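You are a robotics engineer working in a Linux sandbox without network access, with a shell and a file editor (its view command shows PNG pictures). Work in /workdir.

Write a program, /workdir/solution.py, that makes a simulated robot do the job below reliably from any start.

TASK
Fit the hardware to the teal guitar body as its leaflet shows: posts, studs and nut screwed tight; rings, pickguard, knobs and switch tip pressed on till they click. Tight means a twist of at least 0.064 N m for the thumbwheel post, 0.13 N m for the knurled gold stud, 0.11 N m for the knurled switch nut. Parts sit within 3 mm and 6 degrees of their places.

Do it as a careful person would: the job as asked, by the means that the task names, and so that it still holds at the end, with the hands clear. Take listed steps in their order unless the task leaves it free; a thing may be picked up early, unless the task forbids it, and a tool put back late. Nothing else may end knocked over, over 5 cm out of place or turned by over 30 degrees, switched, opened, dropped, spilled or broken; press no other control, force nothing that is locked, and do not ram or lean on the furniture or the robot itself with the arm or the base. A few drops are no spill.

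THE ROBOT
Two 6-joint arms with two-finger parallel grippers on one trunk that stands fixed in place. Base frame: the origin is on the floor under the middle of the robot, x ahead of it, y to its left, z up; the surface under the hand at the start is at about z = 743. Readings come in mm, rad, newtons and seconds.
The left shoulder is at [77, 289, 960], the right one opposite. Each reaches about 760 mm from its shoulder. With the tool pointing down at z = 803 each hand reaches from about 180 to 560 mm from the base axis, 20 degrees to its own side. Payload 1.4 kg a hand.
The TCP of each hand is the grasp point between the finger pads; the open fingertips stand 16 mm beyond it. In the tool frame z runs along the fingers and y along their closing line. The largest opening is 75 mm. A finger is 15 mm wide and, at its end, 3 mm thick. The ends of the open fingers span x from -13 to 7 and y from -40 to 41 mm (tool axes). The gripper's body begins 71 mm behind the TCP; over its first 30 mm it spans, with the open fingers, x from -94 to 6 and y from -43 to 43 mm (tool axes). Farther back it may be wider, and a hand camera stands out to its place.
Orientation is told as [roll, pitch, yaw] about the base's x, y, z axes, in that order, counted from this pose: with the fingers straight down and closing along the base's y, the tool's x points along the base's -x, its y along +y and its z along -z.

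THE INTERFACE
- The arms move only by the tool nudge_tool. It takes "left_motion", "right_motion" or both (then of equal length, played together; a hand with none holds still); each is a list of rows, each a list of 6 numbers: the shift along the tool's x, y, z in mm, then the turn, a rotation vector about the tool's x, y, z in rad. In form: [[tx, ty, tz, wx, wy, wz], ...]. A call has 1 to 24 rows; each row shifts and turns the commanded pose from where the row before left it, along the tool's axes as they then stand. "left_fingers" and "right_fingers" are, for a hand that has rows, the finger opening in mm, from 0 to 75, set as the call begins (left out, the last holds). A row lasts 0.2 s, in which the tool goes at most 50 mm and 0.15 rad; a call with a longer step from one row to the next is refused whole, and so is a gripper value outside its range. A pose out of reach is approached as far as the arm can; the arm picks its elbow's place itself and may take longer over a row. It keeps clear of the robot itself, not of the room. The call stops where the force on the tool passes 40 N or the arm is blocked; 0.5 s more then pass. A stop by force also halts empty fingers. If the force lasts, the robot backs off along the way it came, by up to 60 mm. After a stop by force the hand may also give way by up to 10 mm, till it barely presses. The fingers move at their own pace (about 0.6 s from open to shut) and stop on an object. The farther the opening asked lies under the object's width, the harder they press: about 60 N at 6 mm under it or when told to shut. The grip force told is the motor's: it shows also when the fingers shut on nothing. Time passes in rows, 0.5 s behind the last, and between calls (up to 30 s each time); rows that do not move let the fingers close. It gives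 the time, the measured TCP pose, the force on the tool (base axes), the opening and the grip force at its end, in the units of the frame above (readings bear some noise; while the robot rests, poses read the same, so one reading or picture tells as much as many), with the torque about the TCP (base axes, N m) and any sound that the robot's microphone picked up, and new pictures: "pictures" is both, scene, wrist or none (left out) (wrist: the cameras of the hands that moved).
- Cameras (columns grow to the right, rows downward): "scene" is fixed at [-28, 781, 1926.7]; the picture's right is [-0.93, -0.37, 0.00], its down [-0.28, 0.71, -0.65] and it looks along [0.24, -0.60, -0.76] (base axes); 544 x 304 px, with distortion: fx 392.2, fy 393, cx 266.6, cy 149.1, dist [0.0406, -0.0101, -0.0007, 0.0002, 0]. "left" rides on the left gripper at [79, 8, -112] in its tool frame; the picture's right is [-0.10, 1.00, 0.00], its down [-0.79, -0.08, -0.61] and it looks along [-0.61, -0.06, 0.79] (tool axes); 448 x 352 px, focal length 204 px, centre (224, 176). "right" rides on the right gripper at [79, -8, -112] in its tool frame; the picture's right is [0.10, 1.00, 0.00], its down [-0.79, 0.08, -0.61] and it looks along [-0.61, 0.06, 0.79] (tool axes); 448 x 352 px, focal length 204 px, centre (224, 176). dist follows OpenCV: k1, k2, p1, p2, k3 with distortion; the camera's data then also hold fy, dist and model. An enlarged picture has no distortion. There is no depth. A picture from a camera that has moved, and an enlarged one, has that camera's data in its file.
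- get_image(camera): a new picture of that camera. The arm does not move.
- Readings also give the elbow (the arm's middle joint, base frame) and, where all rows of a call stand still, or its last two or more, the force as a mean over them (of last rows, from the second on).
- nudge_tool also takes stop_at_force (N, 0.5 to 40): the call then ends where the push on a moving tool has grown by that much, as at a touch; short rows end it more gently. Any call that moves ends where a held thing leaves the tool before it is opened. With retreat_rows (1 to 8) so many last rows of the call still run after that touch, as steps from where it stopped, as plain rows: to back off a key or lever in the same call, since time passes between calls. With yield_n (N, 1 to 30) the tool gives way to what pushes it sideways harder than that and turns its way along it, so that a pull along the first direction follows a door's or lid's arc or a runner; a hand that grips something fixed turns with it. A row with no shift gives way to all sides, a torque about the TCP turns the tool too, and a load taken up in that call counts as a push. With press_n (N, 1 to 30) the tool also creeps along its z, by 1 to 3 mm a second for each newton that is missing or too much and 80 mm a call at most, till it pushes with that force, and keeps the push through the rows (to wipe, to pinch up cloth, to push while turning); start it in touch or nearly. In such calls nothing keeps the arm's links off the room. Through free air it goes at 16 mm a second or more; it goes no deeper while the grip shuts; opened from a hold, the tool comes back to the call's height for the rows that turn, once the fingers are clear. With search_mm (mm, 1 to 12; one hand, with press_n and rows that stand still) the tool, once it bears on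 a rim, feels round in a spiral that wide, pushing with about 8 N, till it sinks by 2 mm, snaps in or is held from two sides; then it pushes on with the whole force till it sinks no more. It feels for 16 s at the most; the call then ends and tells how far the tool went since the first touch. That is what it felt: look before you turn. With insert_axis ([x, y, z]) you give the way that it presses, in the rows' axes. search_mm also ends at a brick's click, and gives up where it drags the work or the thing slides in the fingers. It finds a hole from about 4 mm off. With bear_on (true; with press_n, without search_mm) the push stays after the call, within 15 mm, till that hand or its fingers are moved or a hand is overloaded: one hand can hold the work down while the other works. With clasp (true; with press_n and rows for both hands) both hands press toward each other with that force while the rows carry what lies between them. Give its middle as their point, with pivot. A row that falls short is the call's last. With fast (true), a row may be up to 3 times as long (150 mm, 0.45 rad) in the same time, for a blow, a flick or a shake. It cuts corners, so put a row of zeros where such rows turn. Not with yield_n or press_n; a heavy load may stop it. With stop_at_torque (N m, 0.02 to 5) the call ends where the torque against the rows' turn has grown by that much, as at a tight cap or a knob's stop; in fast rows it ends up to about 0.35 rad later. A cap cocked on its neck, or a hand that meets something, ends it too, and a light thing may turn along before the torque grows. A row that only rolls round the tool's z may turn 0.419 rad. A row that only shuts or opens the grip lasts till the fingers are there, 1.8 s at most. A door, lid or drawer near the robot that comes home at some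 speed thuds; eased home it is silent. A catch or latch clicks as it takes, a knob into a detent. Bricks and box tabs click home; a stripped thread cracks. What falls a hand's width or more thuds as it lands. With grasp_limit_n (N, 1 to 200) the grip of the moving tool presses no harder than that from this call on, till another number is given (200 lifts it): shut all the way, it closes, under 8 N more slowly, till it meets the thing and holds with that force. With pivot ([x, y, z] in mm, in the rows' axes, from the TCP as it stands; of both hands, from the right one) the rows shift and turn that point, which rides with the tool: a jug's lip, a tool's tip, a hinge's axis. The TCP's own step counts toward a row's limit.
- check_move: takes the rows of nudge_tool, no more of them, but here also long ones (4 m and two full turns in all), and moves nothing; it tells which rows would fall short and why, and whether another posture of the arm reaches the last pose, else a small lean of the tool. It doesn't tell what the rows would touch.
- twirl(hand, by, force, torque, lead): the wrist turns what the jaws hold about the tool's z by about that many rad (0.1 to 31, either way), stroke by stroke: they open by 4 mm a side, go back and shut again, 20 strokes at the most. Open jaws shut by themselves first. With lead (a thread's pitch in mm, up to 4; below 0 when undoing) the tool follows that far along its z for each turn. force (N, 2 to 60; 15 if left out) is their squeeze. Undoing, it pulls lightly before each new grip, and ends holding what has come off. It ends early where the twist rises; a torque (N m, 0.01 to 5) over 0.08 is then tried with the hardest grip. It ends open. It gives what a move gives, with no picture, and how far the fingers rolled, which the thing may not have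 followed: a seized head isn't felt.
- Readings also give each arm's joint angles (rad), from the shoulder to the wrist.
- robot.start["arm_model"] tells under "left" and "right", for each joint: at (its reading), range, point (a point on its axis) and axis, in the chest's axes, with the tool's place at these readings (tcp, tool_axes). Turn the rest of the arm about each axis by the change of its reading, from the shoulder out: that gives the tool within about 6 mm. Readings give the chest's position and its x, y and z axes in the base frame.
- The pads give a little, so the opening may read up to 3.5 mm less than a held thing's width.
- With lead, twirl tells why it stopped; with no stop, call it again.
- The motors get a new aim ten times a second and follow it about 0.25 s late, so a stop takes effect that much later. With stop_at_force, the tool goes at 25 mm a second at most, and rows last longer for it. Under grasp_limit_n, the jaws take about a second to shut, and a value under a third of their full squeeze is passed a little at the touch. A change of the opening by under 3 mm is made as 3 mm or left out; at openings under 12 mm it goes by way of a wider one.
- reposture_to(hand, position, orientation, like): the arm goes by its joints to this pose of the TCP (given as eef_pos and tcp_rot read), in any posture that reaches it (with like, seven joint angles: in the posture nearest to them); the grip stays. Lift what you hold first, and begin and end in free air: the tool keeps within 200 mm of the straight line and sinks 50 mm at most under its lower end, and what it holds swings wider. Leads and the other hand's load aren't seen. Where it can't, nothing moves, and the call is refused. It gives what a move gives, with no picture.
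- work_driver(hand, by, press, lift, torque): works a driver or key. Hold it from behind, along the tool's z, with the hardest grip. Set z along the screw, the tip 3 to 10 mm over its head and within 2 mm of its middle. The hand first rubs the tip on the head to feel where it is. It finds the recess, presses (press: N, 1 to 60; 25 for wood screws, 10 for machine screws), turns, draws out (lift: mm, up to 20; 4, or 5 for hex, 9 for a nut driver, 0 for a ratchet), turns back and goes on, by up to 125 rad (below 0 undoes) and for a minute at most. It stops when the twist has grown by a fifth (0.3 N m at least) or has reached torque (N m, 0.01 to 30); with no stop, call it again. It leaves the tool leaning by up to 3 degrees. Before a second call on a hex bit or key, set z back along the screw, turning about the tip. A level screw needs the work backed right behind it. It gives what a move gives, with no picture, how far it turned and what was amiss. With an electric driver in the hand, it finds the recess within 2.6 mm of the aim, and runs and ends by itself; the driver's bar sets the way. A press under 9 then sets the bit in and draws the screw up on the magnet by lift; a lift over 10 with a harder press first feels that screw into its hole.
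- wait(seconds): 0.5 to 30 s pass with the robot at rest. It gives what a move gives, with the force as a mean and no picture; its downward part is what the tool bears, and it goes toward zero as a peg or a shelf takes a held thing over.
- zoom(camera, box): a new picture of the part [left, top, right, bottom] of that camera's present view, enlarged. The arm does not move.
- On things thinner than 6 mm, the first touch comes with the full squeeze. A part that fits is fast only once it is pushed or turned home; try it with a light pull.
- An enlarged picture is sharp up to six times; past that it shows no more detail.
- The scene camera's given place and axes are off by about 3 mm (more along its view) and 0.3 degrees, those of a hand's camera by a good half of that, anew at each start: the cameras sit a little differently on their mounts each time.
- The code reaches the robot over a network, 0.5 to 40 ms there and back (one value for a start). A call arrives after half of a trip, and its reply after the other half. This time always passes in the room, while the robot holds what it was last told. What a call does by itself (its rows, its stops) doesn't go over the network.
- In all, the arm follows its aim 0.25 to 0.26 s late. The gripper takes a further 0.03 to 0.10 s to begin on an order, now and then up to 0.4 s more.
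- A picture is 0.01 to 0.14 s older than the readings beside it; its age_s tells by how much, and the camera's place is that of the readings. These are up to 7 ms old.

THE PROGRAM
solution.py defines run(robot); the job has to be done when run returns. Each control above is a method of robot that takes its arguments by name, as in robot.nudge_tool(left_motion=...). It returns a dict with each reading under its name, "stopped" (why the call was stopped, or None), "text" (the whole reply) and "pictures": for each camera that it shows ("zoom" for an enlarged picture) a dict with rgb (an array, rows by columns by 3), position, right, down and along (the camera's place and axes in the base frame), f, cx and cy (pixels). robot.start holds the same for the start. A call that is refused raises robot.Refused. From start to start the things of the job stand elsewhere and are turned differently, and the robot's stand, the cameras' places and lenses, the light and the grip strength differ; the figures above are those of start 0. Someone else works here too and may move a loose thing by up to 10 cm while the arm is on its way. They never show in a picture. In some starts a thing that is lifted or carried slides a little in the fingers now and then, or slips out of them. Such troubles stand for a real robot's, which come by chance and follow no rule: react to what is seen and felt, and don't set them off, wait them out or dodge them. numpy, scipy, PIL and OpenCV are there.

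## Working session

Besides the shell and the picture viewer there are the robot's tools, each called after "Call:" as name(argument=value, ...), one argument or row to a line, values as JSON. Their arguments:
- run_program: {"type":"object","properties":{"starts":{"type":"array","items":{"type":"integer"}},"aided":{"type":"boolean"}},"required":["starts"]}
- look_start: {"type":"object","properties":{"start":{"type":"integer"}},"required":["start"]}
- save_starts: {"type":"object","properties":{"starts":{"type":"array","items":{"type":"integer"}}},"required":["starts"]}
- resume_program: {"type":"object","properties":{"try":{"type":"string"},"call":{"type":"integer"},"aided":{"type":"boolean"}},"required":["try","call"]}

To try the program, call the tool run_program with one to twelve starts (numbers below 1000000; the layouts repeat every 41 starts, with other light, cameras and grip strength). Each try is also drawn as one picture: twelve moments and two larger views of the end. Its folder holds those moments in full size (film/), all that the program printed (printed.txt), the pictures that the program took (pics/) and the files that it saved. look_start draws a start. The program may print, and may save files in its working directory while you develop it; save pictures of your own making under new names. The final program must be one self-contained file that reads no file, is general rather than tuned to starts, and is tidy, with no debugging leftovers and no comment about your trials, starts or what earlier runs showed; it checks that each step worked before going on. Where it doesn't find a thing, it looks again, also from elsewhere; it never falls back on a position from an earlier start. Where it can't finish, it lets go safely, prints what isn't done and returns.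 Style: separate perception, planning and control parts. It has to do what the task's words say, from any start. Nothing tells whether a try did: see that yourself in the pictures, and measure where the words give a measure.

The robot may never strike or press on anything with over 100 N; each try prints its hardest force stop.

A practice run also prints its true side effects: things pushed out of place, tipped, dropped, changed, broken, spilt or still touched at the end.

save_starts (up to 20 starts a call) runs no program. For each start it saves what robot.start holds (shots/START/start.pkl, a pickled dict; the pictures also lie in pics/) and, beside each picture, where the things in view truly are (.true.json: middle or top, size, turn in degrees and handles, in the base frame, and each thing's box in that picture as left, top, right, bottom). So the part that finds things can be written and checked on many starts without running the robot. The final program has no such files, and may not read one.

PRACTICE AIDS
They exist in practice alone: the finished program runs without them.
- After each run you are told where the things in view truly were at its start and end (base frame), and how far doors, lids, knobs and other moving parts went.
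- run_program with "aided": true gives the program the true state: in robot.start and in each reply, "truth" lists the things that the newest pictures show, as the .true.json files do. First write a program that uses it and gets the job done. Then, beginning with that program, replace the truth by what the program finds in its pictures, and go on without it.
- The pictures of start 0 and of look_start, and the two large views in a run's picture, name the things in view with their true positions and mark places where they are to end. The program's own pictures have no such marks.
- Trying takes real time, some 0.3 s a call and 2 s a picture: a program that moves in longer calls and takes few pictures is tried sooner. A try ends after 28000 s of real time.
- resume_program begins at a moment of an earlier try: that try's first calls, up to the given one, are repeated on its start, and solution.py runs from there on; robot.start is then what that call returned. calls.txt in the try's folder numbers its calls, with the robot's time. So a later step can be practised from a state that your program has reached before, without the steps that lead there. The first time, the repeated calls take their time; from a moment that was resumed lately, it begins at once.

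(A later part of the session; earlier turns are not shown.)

```bash
cd /workdir; cat src/80_skills.py src/90_job.py
```

```text
# =====================================================================================================
# CONTROL 3: taking, placing, pressing and screwing
# =====================================================================================================

WRIST_DRAG = 0.2     # N m that the wrist's friction may add to the torque that it tells
PRESSES = (16, 23, 29, 33)
RUB_RADIUS, RUB_TURNS = 3.5, 3


class Hand:
    """What one arm can do with one part."""

    def __init__(self, robot, arm, part):
        self.robot, self.arm, self.bench, self.part, self.kind = robot, arm, robot.bench, part, part.kind

    # ---- taking and letting go

    def depth(self, grasp):
        """How far the fingers reach below the part's top in a grasp."""
        pose = self.part.pose
        return apply(pose, self.kind.shape.corners)[:, 2].max() - apply(pose @ grasp, FINGERTIP)[:, 2].min()

    def above(self, grasp, height):
        return within_reach(self.arm, self.part.pose @ grasp, height)

    def rise(self, height, speed=8, **options):
        self.arm.glide(within_reach(self.arm, self.arm.tool, height), speed, **options)

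    def lift(self, height):
        """Raise the held part, unless it turns out to be fast on the body."""
        arm, start = self.arm, self.arm.tool
        self.rise(height, 5)
        say(' lifted', height, arm.tool[2, 3] - start[2, 3], arm.force)  #D
        if arm.force[2] < -9 or (arm.force[2] < -5 and arm.tool[2, 3] < start[2, 3] + height - 7):
            arm.glide(start, 4, free=False)
            self.part.fast = True
            raise Trouble(f"the {self.kind.name} does not come free")

    def approach(self, grasp, width):
        """Look at the part from over a grasp, with the fingers out of the way if there is room for that."""
        pose = self.above(grasp, self.depth(grasp) + 36)
        roomy = self.bench.relief(self.part).clearance(apply(pose, finger_points(75)), 24) > 0
        self.robot.travel(self.arm, pose, 75 if roomy else width + 2 * PICK_GAP)
        sight_part(self.arm, self.bench, self.part, 18)

    def straddle(self, grasp, opening):
        """Lower the open fingers round the part."""
        arm = self.arm
        for height, tolerances in ((self.depth(grasp) + 6, (2, 2, 4)), (0, (1.3, 1.3, 0.8))):
            weights = np.diag(1 / np.r_[tolerances, 0.04, 0.04, 0.03 if self.kind.folds else 0.1])
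            arm.glide(self.above(grasp, height + 1), 7, opening=opening if height else None)
            for _ in range(3):
                arm.settle(self.above(grasp, height), PAD, weights, 5)
                sight_part(arm, self.bench, self.part, 5)
                say(' take', height, arm.miss(self.above(grasp, height), PAD)[:3], arm.force)  #D
                miss = length(weights @ arm.miss(self.above(grasp, height), PAD))
                if miss < 1.4:
                    break
            if miss > 4:
                raise Trouble(f"the fingers do not get round the {self.kind.name}")

    def check_grip(self, width):
        say(' closed', self.arm.opening, width, self.arm.force)  #D
        self.arm.width = width
        if self.arm.empty or self.arm.opening > width + 4:
            raise Lost(f"the fingers missed the {self.kind.name}")

    def take(self, grasp, width):
        arm = self.arm
        thin = self.depth(grasp) < 4
        self.part.misses.append(grasp)
        self.straddle(inverse(self.part.pose) @ self.above(grasp, 2 * thin), width + 2 * PICK_GAP)
        if thin:
            arm.push(self.above(grasp, 0), PAD, 4)
        arm.play([arm.aim], 0)
        self.check_grip(width)
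        self.part.misses.clear()
        arm.held, arm.grip = self.part, inverse(arm.tool) @ self.part.pose
        arm.grip = shift(-Y * apply(arm.grip @ grasp, PAD)[1]) @ arm.grip
        self.lift(16)
        sight_grip(arm, 1.0)

    def let_go(self):
        arm = self.arm
        self.part.pose, arm.held = arm.tool @ arm.grip, None
        gap = finger_room(shift(Z) @ arm.tool, arm.width, self.bench.beside(self.part))
        arm.relax()
        self.rise(35, opening=arm.width + 2 * max(gap, RELEASE_GAP), fingers_first=True)

    def fall(self):
        """How the held part's foot shifts, per rad, when the shoulder alone lowers it."""
        arm = self.arm
        return jacobian_at(arm.base, arm.angles, origin(arm.tool @ arm.grip))[:3] @ SHOULDER

    def lower(self, depth):
        self.arm.step(SHOULDER * depth / -self.fall()[2], False, 4)

    def put_down(self, target):
        arm = self.arm
        target = handiest(arm, target, self.bench.relief(self.part), PICK_GAP)
        self.robot.travel(arm, within_reach(arm, target @ inverse(arm.grip), 20))
        sight_grip(arm, 1.0)
        arm.glide(within_reach(arm, target @ inverse(arm.grip), 7), 6)
        self.lower(17)
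        say(' down', six(inverse(target) @ arm.tool @ arm.grip), (arm.aim - arm.links) * 1e3, arm.lead_at(arm.motors)[1] * 1e3)  #D
        self.let_go()
        sight_part(arm, self.bench, self.part, 10)

    def draw_nearer(self):
        """Slide a part that cannot be gripped where it lies along the table, with the shut fingertips."""
        arm, part = self.arm, self.part
        self.approach(best_drag(self.bench, arm, part)[0], 0)
        start, way = best_drag(self.bench, arm, part)
        self.robot.travel(arm, self.above(start, self.depth(start) + 14))
        sight_part(arm, self.bench, part, 8)
        arm.glide(self.above(start, 0), 5, opening=0, fingers_first=True)
        low = self.above(start, -11)
        arm.follow(np.vstack([arm.line(arm.tool, low, 3), arm.line(low, shift(way) @ low, 5)]), free=False)
        keep('drag', arm.picture_of(apply(part.pose, self.kind.shape.corners), 40), kind=self.kind.name, pose=shift(way * .7) @ part.pose)  #D
        part.pose = shift(0.7 * way) @ part.pose
        self.rise(40)

    # ---- fitting; a seat is the fitted part's pose in the body's frame

    def look(self, seat, loose=1.0):
        """The part's pose in its seat's frame."""
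        arm, bench, part = self.arm, self.bench, self.part
        if arm.held is None:
            picture = sight_part(arm, bench, part, 5 * loose, 0.3 if part.fast else 0.42)
        else:
            picture = sight_grip(arm, min(loose / 2, 1), bench.around(part, origin(arm.tool)))
        sight_body(arm, bench, origin(seat), loose, [picture], part.solids)
        say(' at', six(inverse(bench.body @ seat) @ part.pose), 'F', arm.force, 'open', arm.opening)  #D
        return inverse(bench.body @ seat) @ part.pose

    def over(self, seat, height):
        """The tool's pose with the held part so high over its seat."""
        return self.bench.body @ seat @ shift(Z * height) @ inverse(self.arm.grip)

    def bring(self, seat):
        """Carry the part over its seat; return the seat, turned as suits the hand."""
        body = self.bench.body
        seat = inverse(body) @ handiest(self.arm, body @ seat, self.bench.relief(self.part), RELEASE_GAP)
        self.robot.travel(self.arm, within_reach(self.arm, self.over(seat, self.kind.entries[0]), 12))
        self.look(seat, 4)
        return seat

    def aim(self, seat, level, height=2.6):
        """Hold the part so high over a level that the shoulder alone would lower it onto its seat's axis there."""
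        arm, kind = self.arm, self.kind
        tolerance = 0.35 if kind in HUMBUCKERS else 1.5 if level > 20 else 0.5
        drift = self.fall() / -self.fall()[2]
        weights = np.diag([1 / tolerance, 1 / tolerance, 1.4 / height, 40, 40, 0.8 * kind.shape.radius / tolerance if kind.folds else 4])
        weights[:2, 2] = drift[:2] / tolerance
        for _ in range(3):
            pose = shift(-drift * height) @ self.over(seat, level)
            if length(weights @ arm.miss(pose, origin(arm.grip))) < 1.25:
                break
            arm.settle(pose, origin(arm.grip), weights, 6)
            if self.is_past(seat, level):
                break

    def rub(self, seat, level):
        """Lead the held part round in a spiral while it bears lightly on a level, for it to drop in."""
        shares = np.linspace(0, 1, 23)[1:]
        radii = RUB_RADIUS * np.interp(shares, (0, 0.8, 1), (0.2, 1, 0.1))
        spiral = [shift(apply(turn(Z * 2 * np.pi * RUB_TURNS * share), X * radius)) for share, radius in zip(shares, radii)]
        self.arm.follow(self.arm.through(spiral @ self.over(seat, level - 2.5)), free=False)

    def is_past(self, seat, level):
        """Whether the held part has got by a level over its seat."""
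        place = origin(self.look(seat))
        way = level - self.kind.rest
        return place[2] < level - min(1.8, way / 2) and length(place[:2]) < (5 if way > 3 else 1.5)

    def enter(self, seat, level):
        """Lower the held part past a level over its seat at which it meets the body."""
        arm = self.arm
        for _ in range(5):
            arm.glide(self.over(seat, level + 3.5), 5)
            self.look(seat)
            self.aim(seat, level)
            self.lower(arm.tool[2, 3] - self.over(seat, level - 6)[2, 3])
            for rubs in range(3):
                if rubs:
                    self.rub(seat, level)
                if self.is_past(seat, level):
                    return
                say(' MISSED')  #D
            arm.relax(2)
            self.lift(6)
        raise Trouble(f"the {self.kind.name} does not go in")

    def press(self, seat, force):
        """Push the held part down and ease off again; tell how high over its seat it is then."""
        arm = self.arm
        height = (inverse(self.bench.body @ seat) @ arm.tool @ arm.grip)[2, 3]
        with suppress(Stopped):
            arm.push(self.over(seat, height), origin(arm.grip), force)
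        say(' pressed', force, arm.force, arm.sounds, six(inverse(self.bench.body @ seat) @ arm.tool @ arm.grip))  #D
        arm.relax(4)
        return self.look(seat)[2, 3]

    def insert(self, seat):
        """Lead the held part down to where it rests in its seat; one that clicks is pressed home."""
        arm, kind = self.arm, self.kind
        arm.sounds.clear()
        for level in kind.entries:
            self.enter(seat, level)
        arm.glide(self.over(seat, kind.rest), 4, free=False)
        self.look(seat)
        if not any(self.press(seat, force) < kind.rest + 2.5 for force in (4, 7, 10)) and not arm.clicked:
            raise Trouble(f"the {kind.name} sticks on its way down")
        for force in PRESSES:
            if kind.clicks and not arm.clicked:
                self.press(seat, force)
        if kind.clicks and not arm.clicked:
            raise Trouble(f"the {kind.name} does not click")

    # ---- screwing

    def stroke(self, sweep, start, end, sink=0.0, pace=0.14, **options):
        """Turn the hand about the part's axis, from one yaw to another."""
        shares = np.linspace(0, 1, int(abs(end - start) / pace) + 2)[1:]
        self.arm.follow(self.arm.through([sweep.pose(start + share * (end - start), -share * sink) for share in shares]), **options)

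    def holds_against(self, sweep, torque):
        """Twist the gripped part a little farther; tell whether it stands the torque."""
        for yaw in sweep.yaw - np.arange(1, 11) * 0.025:
            self.stroke(sweep, yaw, yaw, rest=0, free=False)
            say('  twist', (self.arm.aim - self.arm.motors)[5] * 1e3, sweep.yaw, self.arm.moment, self.arm.force)  #D
            if self.arm.moment[2] > torque:
                return True
        return False

    def screw(self, seat, sweep):
        """Turn the part, which stands loose in its thread, stroke by stroke till a fresh grip cannot turn it."""
        arm, part, torque = self.arm, self.part, self.kind.torque + WRIST_DRAG
        weights = np.diag([0.6, 0.6, 0.8, 20, 20, 15])
        grasp = inverse(part.pose) @ sweep.pose(sweep.first)
        self.robot.travel(arm, self.above(grasp, self.depth(grasp) + 6), sweep.opening + 10)
        for rise, loose in ((self.kind.rest + 9, 4), (1, 1), (0, 1)):
            self.look(seat, loose)
            arm.glide(sweep.pose(sweep.first, rise), 6, opening=sweep.opening)
            arm.settle(sweep.pose(sweep.first, rise), PAD, weights, 5)
        turned, seen = 0.0, 0.0
        while turned < 70:
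            try:
                self.stroke(sweep, sweep.first, sweep.last, 0.8, opening=0, fingers_first=True, rest=0, free=False,
                            stop_at_torque=torque)
            except Stopped:
                say('  stopped', turned, sweep.yaw, sweep.first, sweep.last)  #D
                self.check_grip(sweep.width)
                if sweep.first - sweep.yaw < 0.35 and self.holds_against(sweep, torque):
                    arm.grip = inverse(arm.tool) @ self.bench.body @ seat
                    return self.let_go()
            self.check_grip(sweep.width)
            turned += max(sweep.first - sweep.yaw, 0.3)
            say(' stroke', turned, sweep.first, sweep.last, sweep.opening, arm.moment, arm.force, arm.opening)  #D
            self.stroke(sweep, sweep.yaw, sweep.first, pace=0.28, opening=sweep.opening, fingers_first=True, fast=True)
            if turned > seen + 4:
                seen = turned
                self.look(seat)
            arm.settle(sweep.pose(sweep.first), PAD, weights, 4)
        raise Trouble(f"the {self.kind.name} does not get tight")
# =====================================================================================================
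# THE JOB: the leaflet's steps, each checked and, if need be, tried again
# =====================================================================================================

ATTEMPTS = 8


def lies_on(upper, lower):
    """Whether a loose part rests on another."""
    if upper is lower or upper.pose is None or upper.seat is not None or upper.fast or upper.middle[2] < lower.middle[2] - 2:
        return False
    outlines = [cv2.convexHull(np.float32(apply(part.pose, part.kind.shape.corners)[:, :2])) for part in (upper, lower)]
    return cv2.intersectConvexConvex(*outlines)[0] > 25 and (lean(upper.pose) > lean(lower.pose) + 0.1
                                                             or upper.middle[2] > lower.middle[2] + 2)


class Fitter:
    def __init__(self, robot):
        self.robot = Robot(robot)
        self.surveyor = Surveyor(self.robot)
        self.done, self.in_hand = 0, None

    @property
    def bench(self):
        return self.robot.bench

    def work(self):
        self.surveyor.calibrate()
        self.surveyor.look_over()
        for kind, seat in STEPS:
            self.do_step(kind, seat)
            self.done += 1

    def do_step(self, kind, seat):
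        failures = {part: 0 for part in self.bench.parts if part.kind is kind and part.seat is None}
        for attempt in range(ATTEMPTS):
            part = min(failures, key=lambda each: self.reluctance(each, seat) + 1000 * (failures[each] // 3))
            try:
                if attempt and kind is STUD:
                    self.check_tailpiece()
                return self.fit_part(part, seat)
            except Trouble as trouble:
                print(f"Trying again: {trouble}.")
                say('TROUBLE', trouble, [(f.name, f.lineno) for f in __import__('traceback').extract_tb(trouble.__traceback__)][1:])  #D
                failures[part] += 1
                self.recover()
        raise Trouble(f"a {kind.name} could not be fitted")

    def reluctance(self, part, seat):
        """Of parts that are alike, the one that is in the seat already comes first, then one that lies free and near."""
        if part.pose is None:
            return 900
        distance = length(part.middle - origin(self.bench.body @ seat))
        return -np.inf if distance < 25 else distance + 400 * any(lies_on(other, part) for other in self.bench.parts)

    def in_seat(self, part, seat, height):
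        """Whether a part is on its seat's axis, upright, and not higher over it than it should be."""
        offset, kind = inverse(self.bench.body @ seat) @ part.pose, part.kind
        askew = abs(wrap(heading(offset), 2 * np.pi / kind.folds)) * kind.shape.radius if kind.folds else 0
        room = 4 if part.fast else 2.7
        return length(offset[:2, 3]) + askew < room and -5 < offset[2, 3] < height + room and lean(offset) < 0.1

    def fit_part(self, part, seat):
        kind, bench, self.in_hand = part.kind, self.bench, part
        if part.pose is None:
            self.surveyor.look_for(part)
        if length(part.middle - origin(bench.body @ seat)) < 25:
            Hand(self.robot, self.surveyor.face(part.middle, 230), part).look(seat, 4)
        part.fast = part.fast and length((part.middle - origin(bench.body @ seat))[:2]) < 8
        if not part.fast and (kind.clicks or not self.in_seat(part, seat, kind.rest)):
            hand = self.fetch(part, seat)
            turned = hand.bring(seat)
            try:
                hand.insert(turned)
            finally:
                part.fast = kind.clicks and hand.arm.clicked
            hand.let_go()
            hand.look(turned, 3)
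        if kind is STUD and not part.fast:
            self.check_tailpiece()
            self.in_hand = part
        if kind.torque and self.in_seat(part, seat, kind.rest):
            sweep = best_sweep(self.robot.arms, bench, part, seat)
            hand, part.fast = Hand(self.robot, sweep.arm, part), True
            say('sweep', sweep.arm.side, sweep.tilt, sweep.first - sweep.last)  #D
            hand.screw(seat, sweep)
            hand.look(seat, 3)
        if not self.in_seat(part, seat, 0):
            raise Trouble(f"the {kind.name} is not seated")
        bench.set_seat(part, seat)

    def check_tailpiece(self):
        """Till a stud clamps it, the tailpiece lies on two low bushings and is easily knocked off them."""
        if not any(part.kind is STUD and part.fast for part in self.bench.parts):
            tailpiece = next(part for part in self.bench.parts if part.kind is TAILPIECE)
            self.bench.set_seat(tailpiece, None)
            self.do_step(TAILPIECE, dict(STEPS)[TAILPIECE])

    def fetch(self, part, seat):
        """Get a part into a hand that can fit it or, with no seat given, only out of the way."""
        for other in self.bench.parts:
            if seat is not None and lies_on(other, part):
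                self.fetch(other, None)
        for _ in range(7):
            move = self.approach(part, seat)
            if move is None:
                Hand(self.robot, self.robot.nearest(part.middle), part).draw_nearer()
                self.surveyor.look_for(part)
                continue
            hand = Hand(self.robot, move.arm, part)
            hand.take(move.grasp, move.width)
            if not move.last:
                hand.put_down(move.target)
            if move.last or seat is None:
                return hand
        raise Trouble(f"the {part.kind.name} does not get to its place")

    def approach(self, part, seat):
        """Plan a part's next move and go there, till what is seen from close by bears the plan out."""
        self.in_hand, before = part, None
        for _ in range(3):
            move = next_move(self.bench, self.robot.arms, part, None if seat is None else self.bench.body @ seat)
            if move is None or (before is not None and move.like(before)):
                break
            Hand(self.robot, move.arm, part).approach(move.grasp, move.width)
            before = move
        return move

    def free_hands(self):
        """Put down or let go of whatever is held, and lift the hands clear."""
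        for arm in self.robot.arms:
            hand = arm.held and Hand(self.robot, arm, arm.held)
            if hand and not hand.part.fast and not arm.empty:
                with suppress(Trouble):
                    arm.relax(3)
                    hand.lift(35)
                    hand.put_down(spare_place(self.bench, arm))
            with suppress(Trouble):
                if arm.held:
                    hand.let_go()
                elif arm.tool[2, 3] < BODY_LEVEL + 60:
                    arm.relax(3, opening=arm.opening + 8)
                    arm.glide(within_reach(arm, arm.tool, 40), 8)

    def recover(self):
        self.free_hands()
        with suppress(Trouble):
            self.surveyor.look_at_body()
            self.surveyor.check_on(self.in_hand)

    def stand_clear(self):
        self.free_hands()
        for arm in self.robot.arms:
            with suppress(Trouble):
                self.robot.park(arm)


def run(robot):
    fitter = Fitter(robot)
    try:
        fitter.work()
        print("All the hardware is fitted.")
    except Trouble as trouble:
        print(f"Stopping: {trouble}.")
        print("Not done:", ", ".join(kind.name for kind, _ in STEPS[fitter.done:]))
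    fitter.stand_clear()
```

```bash
cd /workdir; cat src/50_planning.py
```

```text
# =====================================================================================================
# PLANNING: which hand takes a part how, where it is put down on the way, and the paths between
# =====================================================================================================

PAD = np.array([-0.3, 0, 11.5])     # the middle of a fingertip's pad
FINGERTIP = np.array([(-4.8, 0, 16.3), (5.0, 0, 16.3)])
CORNER_LEAD = (-0.2, 0, 0.2, 0.8), (-2, 0, 3, 4.5)    # by tilt: a thin part is held by the fingertips' lower corner
PICK_GAP, RELEASE_GAP = 5.0, 2.5    # between each open finger and the part
LOWEST_WAY = BODY_LEVEL - 25        # things that are not charted may be so high
MOVE_COST = 4.0                     # of putting a part down and taking it again
VIEWING_LINE = np.array([0.3, 0, -0.954])    # in the tool's axes: to the camera, from what it sees best
HAND_BALLS = np.array([(-42.0, 0, -72), (111, 0, -128)])    # the points of the hand that the robot keeps off itself
TRUNK_CORNER, TRUNK_ROOM = np.array([113, 426, 822]), np.array([127, 51])
SHOULDER_BALL, SHOULDER_ROOM = np.array([41, 297, 1000]), 155
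EASY_ELBOW, STRETCHED_ELBOW = 0.53, 0.38    # the straightest that the elbow may be for fine work, and at all


def points_on(solid, pitch):
    """Points on a solid's surface, about a pitch apart."""
    shares = np.array([(i, j, 24 - i - j) for i in range(25) for j in range(25 - i)]) / 24
    points = np.vstack([solid.corners, *(shares @ solid.corners[ConvexHull(solid.corners).simplices])])
    spaced = np.unique(np.rint(points / pitch), axis=0, return_index=True)[1]
    return points[np.union1d(spaced, np.arange(len(solid.corners)))]


FINGER_POINTS = np.vstack([points_on(FINGERS[1][0], 7), points_on(FINGERS[1][1], 25)])
TIP_POINTS = np.array([point for point in points_on(FINGERS[1][0], 1.6) if point[2] > 2])
BULK_POINTS = np.vstack([points_on(solid, 40) for solid in (
    PALM, Solid([(x, y, z) for x in (-90, 4) for y in (-42, 42) for z in (-210, -101)]),
    Solid([(79 + x, y, -112 + z) for x, z in ((5, 11), (-13, -3), (3, -23.4), (21, -9.4)) for y in (-25, 25)]))])
WRIST_POINTS = np.array([(x, y, z) for x in (-92, -30, 34) for y in (-33, 33) for z in (42, 106)]
                        + [(x, y, z) for x in (-34, 34) for y in (-45, 45) for z in (-36, 42)], float)


def finger_points(opening, points=FINGER_POINTS):
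    one = points + Y * np.minimum(opening, 75)[..., None, None] / 2
    return np.concatenate([one, one * [1, -1, 1]], -2)


def carried_by(tools, points):
    return points @ np.swapaxes(tools[..., :3, :3], -1, -2) + tools[..., None, :3, 3]


def bulk_points(arm, tools):
    """Points on the hand, its camera and the wrist, for tool poses that are within reach."""
    wrists = joint_frames(arm.base, np.nan_to_num(backward(arm.base, tools)))[3]
    return np.concatenate([carried_by(tools, BULK_POINTS), carried_by(wrists, WRIST_POINTS)], -2)


def tilt_of(tools):
    return np.arctan2(-tools[..., 2, 0], -tools[..., 2, 2])


def own_room(tools):
    """How far (mm) the hand is from where the robot steers it clear of its own trunk and shoulders."""
    balls = carried_by(tools, HAND_BALLS)
    balls[..., 1] = np.abs(balls[..., 1])
    trunk = np.linalg.norm(np.maximum(balls - TRUNK_CORNER, 0), axis=-1) - TRUNK_ROOM
    return np.minimum(trunk.min(-1), np.linalg.norm(balls[..., 0, :] - SHOULDER_BALL, axis=-1) - SHOULDER_ROOM)


def elbow_room(arm, tools, straight=EASY_ELBOW):
    """How freely the arm can still move about these poses (rad); a nearly straight elbow counts as a limit."""
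    angles = arm.as_read(backward(arm.base, tools))
    rooms = leeway(angles), (angles[..., 2] - straight) / 2, (own_room(forward(arm.base, angles)) - 5) / 100
    return np.nan_to_num(np.min(rooms, 0), nan=-1.0)


def tightness(arm, tools, opening, relief, straight=EASY_ELBOW):
    """How near each tool pose is to the arm's limits or to other things; infinite where it cannot be taken."""
    room = elbow_room(arm, tools, straight)
    possible = room > 0.03
    cost = 30 * np.maximum(0.3 - room[possible], 0) ** 2
    fingers = carried_by(tools[possible], finger_points(np.broadcast_to(opening, possible.shape)[possible]))
    bulk = bulk_points(arm, tools[possible])
    for points, margin, headroom, penalty in ((fingers, 0, -1.5, np.inf), (fingers, 2, -1.5, 3), (fingers, 6, -1.5, 0.7),
                                              (bulk, 4, 2, np.inf), (bulk, 12, 7, 3), (bulk, 24, 14, 1)):
        cost += np.where(relief.clearance(points, margin) < headroom, penalty, 0)
    costs = np.full(possible.shape, np.inf)
    costs[possible] = cost
    return costs


def pose_costs(arm, tools, opening, relief):
    """How awkward it is to hold a part with the tool in each of these poses."""
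    tilt, side = tilt_of(tools), np.abs(tools[..., 2, 1])
    sensible = (tilt > -0.85) & (tilt < 1.0) & (side < 0.45)
    costs = np.where(sensible, 4 * tilt ** 2 + 30 * side ** 2, np.inf)
    costs[sensible] += tightness(arm, tools[sensible], np.broadcast_to(opening, costs.shape)[sensible], relief)
    return costs


@cache
def grasps_of(kind):
    """Tool poses in a part's frame, their widths, costs that grow away from its middle, and which are pinches."""
    grasps = []
    for k, (x, y, yaw, width) in enumerate(kind.grips + kind.pinches):
        pinch = k >= len(kind.grips)
        for tilt in np.radians(np.arange(-180, 180, 5 if kind.folds else 4.5)):
            hand = hand_pose(0 * Z, yaw, tilt) @ shift(-PAD)
            height = kind.floor + max(-apply(hand, FINGERTIP)[:, 2].min(), 4)
            if kind.shape.corners[:, 2].max() < kind.floor + 6:
                hand = shift(apply(turn(Z * yaw), X * np.interp(tilt, *CORNER_LEAD))) @ hand
            cost = np.hypot(x, y) / 12 + 5 * (not 6 < width < 60) + 3 * pinch
            grasps.append((shift(x, y, height) @ hand, width, cost, pinch))
    return [np.array(column) for column in zip(*grasps)]


def look_alikes(kind, pose):
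    """The poses that a part's symmetry makes equal to this one."""
    if not kind.folds and lean(pose) > 0.05:
        pose = pose @ turn(Z * np.arctan2(pose[2, 1], pose[2, 0]))
    count = kind.folds or 24
    return np.array([pose @ turn(Z * 2 * np.pi * k / count) for k in range(count)])


class Station:
    """A pose of a part; for each arm and grasp, the cost of holding it there and the tool pose that does it."""

    def __init__(self, kind, pose, arms, bench, relief, fitting=False, misses=()):
        grasps, widths, grasp_costs, pinches = grasps_of(kind)
        tools = look_alikes(kind, pose)[:, None] @ grasps
        foot = apply(pose, kind.shape.corners)[:, 2].min()
        lowest = max(foot + min(kind.floor, 0.8), min(foot, relief.widened(0)[cells(origin(pose))]))
        tools[..., 2, 3] += np.clip(lowest - carried_by(tools, FINGERTIP)[..., 2].min(-1), 0, 3.5)
        openings = widths + 2 * (RELEASE_GAP if fitting else PICK_GAP)
        afloat = shift(0, 0, 0 if fitting else max(bench.level_at(origin(pose)) - foot, 0)) @ tools
        costs = np.array([pose_costs(arm, afloat, openings, relief) for arm in arms]) + grasp_costs / 2
        for miss in misses:
            apart = inverse(pose @ miss @ shift(PAD)) @ tools @ shift(PAD)
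            same_way = np.trace(apart[..., :3, :3], axis1=-2, axis2=-1) > 1 + 2 * np.cos(0.4)
            costs += (np.linalg.norm(apart[..., :3, 3], axis=-1) < 10) * (4 + same_way)
        if fitting:
            costs += (4 if kind.torque else 15) * tilt_of(tools) ** 2 + np.where(pinches, np.inf, grasp_costs)
        self.pose, self.costs = pose, costs.min(1)
        self.tools = tools[costs.argmin(1), np.arange(len(grasps))]


class Move:
    """One arm takes a part by a grasp (the tool's pose in the part's frame) and brings it to a target."""

    def __init__(self, arm, grasp, width, target, last):
        self.arm, self.grasp, self.width, self.target, self.last = arm, grasp, width, target, last

    def like(self, other):
        difference = inverse(self.grasp) @ other.grasp
        return self.arm is other.arm and length(rotvec(difference)) < 0.35 and length(origin(difference)) < 25


def resting_poses(bench, part):
    """Poses in which a part might be put down between two moves."""
    kind = part.kind
    ways = [(yaw, 0) for yaw in np.arange(0, 2 * np.pi / (kind.folds or 12), np.pi / 6)]
    if lean(part.pose) > 0.8 and not kind.folds:
        ways += [(yaw, kind.lying[0]) for yaw in np.arange(8) * np.pi / 4 if len(kind.lying)]
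    return [resting(kind, spot, *way) for spot in bench.free_spots(part) for way in ways
            if spot[2] < bench.table + 1 or not way[1]]


def next_move(bench, arms, part, goal=None):
    """The first move of the cheapest chain, if there is any, that takes a part to its goal or else out of the way."""
    kind, relief = part.kind, bench.relief(part)
    start = Station(kind, part.pose, arms, bench, relief, misses=part.misses)
    if np.isinf(start.costs.min()):
        return None
    stations = [] if goal is None else [Station(kind, goal, arms, bench, relief, fitting=True)]
    if goal is None or (start.costs + stations[0].costs).min() >= start.costs.min() + stations[0].costs.min() + MOVE_COST:
        stations += [Station(kind, pose, arms, bench, relief) for pose in resting_poses(bench, part)]
    if not stations:
        raise Trouble(f"there is no room to put the {kind.name} down")
    costs = np.array([station.costs for station in stations])
    remaining = np.array([length(origin(station.pose) - part.middle) / 400 for station in stations])
    if goal is not None:
        stopover = remaining + MOVE_COST * (2 if kind in (POST, STUD) else 1)
        remaining = np.r_[0, np.full(len(stations) - 1, np.inf)]
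        for _ in range(3):
            onward = (costs + remaining[:, None, None]).min(0)
            remaining = np.minimum(remaining, (costs + onward).min((1, 2)) + stopover)
    totals = start.costs + costs + remaining[:, None, None]
    station, arm, grasp = np.unravel_index(totals.argmin(), totals.shape)
    say('plan', kind.name, 'n', len(stations), 'total', totals.min(), 'pick', start.costs[arm, grasp], 'put', costs[station, arm, grasp], arms[arm].side, 'tilt', tilt_of(start.tools[arm, grasp]), tilt_of(stations[station].tools[arm, grasp]), 'from', part.middle, 'to', station, origin(stations[station].pose), 'mins', start.costs.min(1), costs[0].min(1))  #D
    if np.isinf(totals.min()):
        return None
    return Move(arms[arm], inverse(part.pose) @ start.tools[arm, grasp], grasps_of(kind)[1][grasp], stations[station].pose,
                goal is not None and station == 0)


def best_drag(bench, arm, part):
    """How the shut fingertips draw a part nearer, from behind or else pressing on its top.

    Gives the tool's first pose in the part's frame, and its way.
    """
    kind, surroundings = part.kind, bench.relief(part)
    corners = apply(part.pose, kind.shape.corners)
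    foot, top = corners[:, 2].min(), corners[:, 2].max()
    hook = min(apply(part.pose, kind.hooks), key=lambda place: length(place - arm.base))
    outward = np.arctan2(*(hook - arm.base)[1::-1])
    hands = np.array([hand_pose(0 * Z, outward, tilt) @ turn(Z * roll)
                      for tilt in np.arange(0.3, 1.15, 0.06) for roll in np.linspace(-1.6, 1.6, 5)])
    tips = carried_by(hands, FINGERTIP)
    hands[:, :3, 3] = np.r_[hook[:2], top] - np.c_[tips.mean(1)[:, :2], tips[..., 2].min(1)]
    afloat = Z * max(bench.level_at(hook) - foot, 0)
    relief = Relief(surroundings.widened(0), kind.shape.placed(shift(afloat) @ part.pose))
    options = []
    for bend in (0, -0.35, 0.35, -0.7, 0.7):
        inward = apply(turn(Z * (outward + bend)), -X)
        behind = np.arange(0, 42, 3)
        tools = np.array([hands] + [shift(-inward * gap - Z * min(top - foot - 0.5, 6)) @ hands for gap in behind])
        costs = tightness(arm, shift(afloat) @ tools, 0, relief, STRETCHED_ELBOW)
        costs += 2 * hands[:, 2, 2] + np.r_[8, behind / 20][:, None] + 2 * abs(bend)
        worst = np.zeros_like(costs)
        for span in (20, 40, 60) if kind.folds else (20,):
            worst = np.maximum(worst, tightness(arm, shift(afloat + inward * span) @ tools, 0, surroundings, STRETCHED_ELBOW))
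            costs += 2 * (surroundings.clearance(corners + afloat + inward * span, 0) < -5) - 1
            gap, hand = np.unravel_index((costs + worst).argmin(), costs.shape)
            options.append(((costs + worst).min(), inverse(part.pose) @ tools[gap, hand], inward * (span + 6)))
    cost, start, way = min(options, key=lambda option: option[0])
    say('drag', kind.name, cost, way, 'tilt', np.arccos(-start[2, 2]), 'side', start[2, 1], apply(start, FINGERTIP).mean(0))  #D
    if np.isinf(cost):
        raise Trouble(f"the hands have no way to move the {kind.name}")
    return start, way


def handiest(arm, target, relief, gap):
    """Of the poses that are equal to a target, the one to which the arm best brings the part as it holds it."""
    targets = look_alikes(arm.held.kind, target)
    for rise in (0, 2, 5):
        costs = pose_costs(arm, shift(Z * rise) @ targets @ inverse(arm.grip), arm.width + 2 * gap, relief)
        if np.isfinite(costs.min()):
            return targets[costs.argmin()]
    raise Trouble(f"the {arm.held.kind.name} cannot be put there as it is held")


def spare_place(bench, arm):
    """Where an arm can best put down the part that it holds: upright if that can be, else as it is held."""
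    part, relief = arm.held, bench.relief(arm.held)
    held = arm.tool @ arm.grip
    corners = apply(held, part.kind.shape.corners)
    as_held = [shift(spot - np.r_[corners.mean(0)[:2], corners[:, 2].min()]) @ held for spot in bench.free_spots(part)]
    poses = resting_poses(bench, part) + as_held
    if not poses:
        raise Trouble(f"there is no room to put the {part.kind.name} down")
    costs = [pose_costs(arm, look_alikes(part.kind, pose) @ inverse(arm.grip), arm.width + 2 * PICK_GAP, relief).min()
             + length(origin(pose) - origin(held)) / 400 + 5 * lean(pose) for pose in poses]
    return poses[np.argmin(costs)]


def within_reach(arm, tool, rise):
    """A pose so far over another, or as near to that as the arm reaches."""
    inward = unit(np.r_[(arm.base - origin(tool))[:2], 0])
    poses = np.array([shift(Z * rise + inward * way) @ tool for way in range(60)])
    return poses[np.argmax(np.minimum(elbow_room(arm, poses, STRETCHED_ELBOW), 0))]


def paced(arm, path, speed):
    """A dense path of angles, cut into rows that are eased in and out; speed is in mm a row."""
    places = forward(arm.base, path)[:, :3, 3]
    steps = np.maximum(np.linalg.norm(np.diff(places, axis=0), axis=1), 300 * np.abs(np.diff(path, axis=0)).max(1))
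    along = np.r_[0, np.cumsum(steps + 1e-6)]
    return np.column_stack([np.interp(eased(along[-1] / speed) * along[-1], along, joint) for joint in path.T])


def route(arm, goal, relief, load, opening, speed):
    """Angles that take the tool to a pose: over what is low, and round what is tall."""
    start, end = arm.angles, backward(arm.base, goal)
    if leeway(arm.as_read(end)) < -0.02:
        raise Trouble(f"a pose is out of the {arm.side} arm's reach")
    tucked = [np.r_[angles[0], 0.25, 1.8, 1.09, 0, 0] for angles in (start, (start + end) / 2, end)]
    options = []
    for vias in ([], tucked[1:2], tucked[:1], tucked[2:], tucked[::2]):
        stops = [start, *vias, end]
        tools = forward(arm.base, np.vstack([np.linspace(a, b, 60) for a, b in zip(stops, stops[1:])]))
        points = np.concatenate([carried_by(tools, np.vstack([finger_points(opening), load])), bulk_points(arm, tools)], 1)
        for margin in (12, 4, 0):
            lift = np.maximum(16 - np.minimum(relief.clearance(points, margin), points[..., 2].min(1) - LOWEST_WAY), 0)
            scrapes = (lift > 200).sum()
            lift[lift > 200] = 0
            lift = np.minimum(np.maximum.accumulate(lift), np.maximum.accumulate(lift[::-1])[::-1])
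            window = np.lib.stride_tricks.sliding_window_view
            lift = window(window(np.pad(lift, 16, "edge"), 17).max(1), 17).mean(1)
            raised = tools.copy()
            raised[:, 2, 3] += lift
            path = backward(arm.base, raised)
            if leeway(arm.as_read(path)).min() > -0.15:
                crowded = own_room(forward(arm.base, arm.as_read(path))).min() < 0
                options.append((scrapes * 3 + len(vias) + (12 - margin) / 2 + 2.5 * crowded, len(options), path))
        if options and min(options)[0] <= len(vias):
            break
    if not options:
        raise Trouble(f"the {arm.side} arm has no free way")
    path = min(options)[2]
    legs = [np.linspace(start, path[0], 8), path, np.linspace(path[-1], end, 8)]
    return np.vstack([paced(arm, leg, speed) for leg in legs if np.ptp(leg, axis=0).max() > 1e-4] + [end])


def first_free(arm, tools, relief):
    """The first of some tool poses that the arm can take with ease, well over the bench."""
    good = (elbow_room(arm, tools) > 0.08) & (tools[:, 2, 3] > BODY_LEVEL + 65) & (tools[:, 0, 3] > 230)
    if relief is not None:
        good &= relief.clearance(np.concatenate([carried_by(tools, finger_points(75)), bulk_points(arm, tools)], 1), 24) > 20
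    if not good.any():
        raise Trouble(f"the {arm.side} arm cannot look from there")
    return tools[good.argmax()]


def viewpoint(arm, eye, yaw, tilt, relief=None):
    """The tool pose nearest to a wished place of its camera that the arm can take."""
    changes = sorted(np.random.default_rng(0).normal(size=(600, 5)) * np.linspace(0, 4, 600)[:, None], key=length)
    tools = np.array([hand_pose(eye + 40 * c[:3], yaw + 0.2 * c[3], tilt + 0.08 * c[4]) for c in changes])
    return first_free(arm, tools @ shift(-origin(arm.mount)), relief)


def facing(arm, place, distance, roll, relief):
    """A tool pose from which the camera has a place well in view, from as straight above as can be."""
    changes = sorted(np.random.default_rng(0).normal(size=(900, 5)) * np.linspace(0, 4, 900)[:, None], key=length)
    outward = np.arctan2(*(place - arm.base)[1::-1])
    tools = np.array([shift(place + np.r_[8 * c[:2], 0]) @ turn(np.r_[0.15 * c[2:4], 0])
                      @ hand_pose(0 * Z, outward + roll + 0.15 * c[4]) for c in changes])
    return first_free(arm, tools @ shift(distance * VIEWING_LINE - origin(arm.mount)), relief)


def finger_room(tools, width, solids, margin=0.5):
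    """How far each finger can open from a part (mm) before it comes near one of the solids; below 0 if it has no place."""
    gaps = np.arange(0, 8.5, 0.5)
    points = carried_by(tools[..., None, :, :], finger_points(width + 2 * gaps, TIP_POINTS))
    free = np.ones(points.shape[:-1], bool)
    for solid in solids:
        near = ((points > solid.corners.min(0) - 2 * margin) & (points < solid.corners.max(0) + 2 * margin)).all(-1)
        free[near] &= solid.gap(points[near]) > margin
    return (np.cumprod(free.all(-1), -1).sum(-1) - 1) * 0.5


class Sweep:
    """The widest turn, clockwise from a first yaw of the hand to a last, that an arm can give a part in its thread.

    The fingers stay at the height at which they hold the part when it is home, and so far ahead of its axis.
    """

    def __init__(self, arm, tilt, ahead, bench, part, seat, relief):
        self.arm, self.tilt, self.ahead, self.bench, self.kind, self.seat = arm, tilt, ahead, bench, part.kind, seat
        self.straight, self.width = np.arctan2(*(part.middle - arm.base)[1::-1]), part.kind.grips[0][3]
        yaws = self.straight + np.arange(2.2, -2.2, -0.03)
        tools = np.array([self.pose(yaw) for yaw in yaws])
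        tips = seat[2, 3] + self.kind.floor
        solids = [solid for solid in bench.beside(part) if apply(inverse(bench.body), solid.corners)[:, 2].max() > tips]
        gaps, room = finger_room(shift(-Z) @ tools, self.width, solids, 3.5), elbow_room(arm, tools)
        good = (gaps >= 3) & (room > 0.06) & (relief.clearance(bulk_points(arm, tools), 12) > 7)
        run = max((run[good[run]] for run in np.split(np.arange(len(yaws)), np.flatnonzero(~good))), key=len)
        self.worth = 0.0
        if len(run) > 6:
            self.first, self.last, self.opening = yaws[run[0]], yaws[run[-1]], self.width + 2 * gaps[run].min()
            self.worth = (self.first - self.last) * (1 - abs(tilt) - abs(ahead) / 40) * min(0.5 + 2.5 * room[run].mean(), 1)

    def pose(self, yaw, rise=0.0):
        hand = hand_pose(0 * Z, yaw, self.tilt) @ shift(-PAD - X * self.ahead)
        height = self.kind.floor + 0.7 + rise - apply(hand, FINGERTIP)[:, 2].min()
        return shift(origin(self.bench.body @ self.seat) + Z * height) @ hand

    @property
    def yaw(self):
        return self.straight + wrap(heading(self.arm.tool @ DOWN) - self.straight)


def best_sweep(arms, bench, part, seat):
    relief = bench.relief(part)
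    sweeps = [Sweep(*way, bench, part, seat, relief) for way in product(arms, (-0.15, 0, 0.1, 0.2, 0.3, 0.45), (0, -3, 3))]
    sweep = max(sweeps, key=lambda s: s.worth * (1.15 if s.arm.tool[2, 3] < BODY_LEVEL + 120 else 1))
    if not sweep.worth:
        raise Trouble(f"the hands have no room to turn the {part.kind.name}")
    return sweep
```

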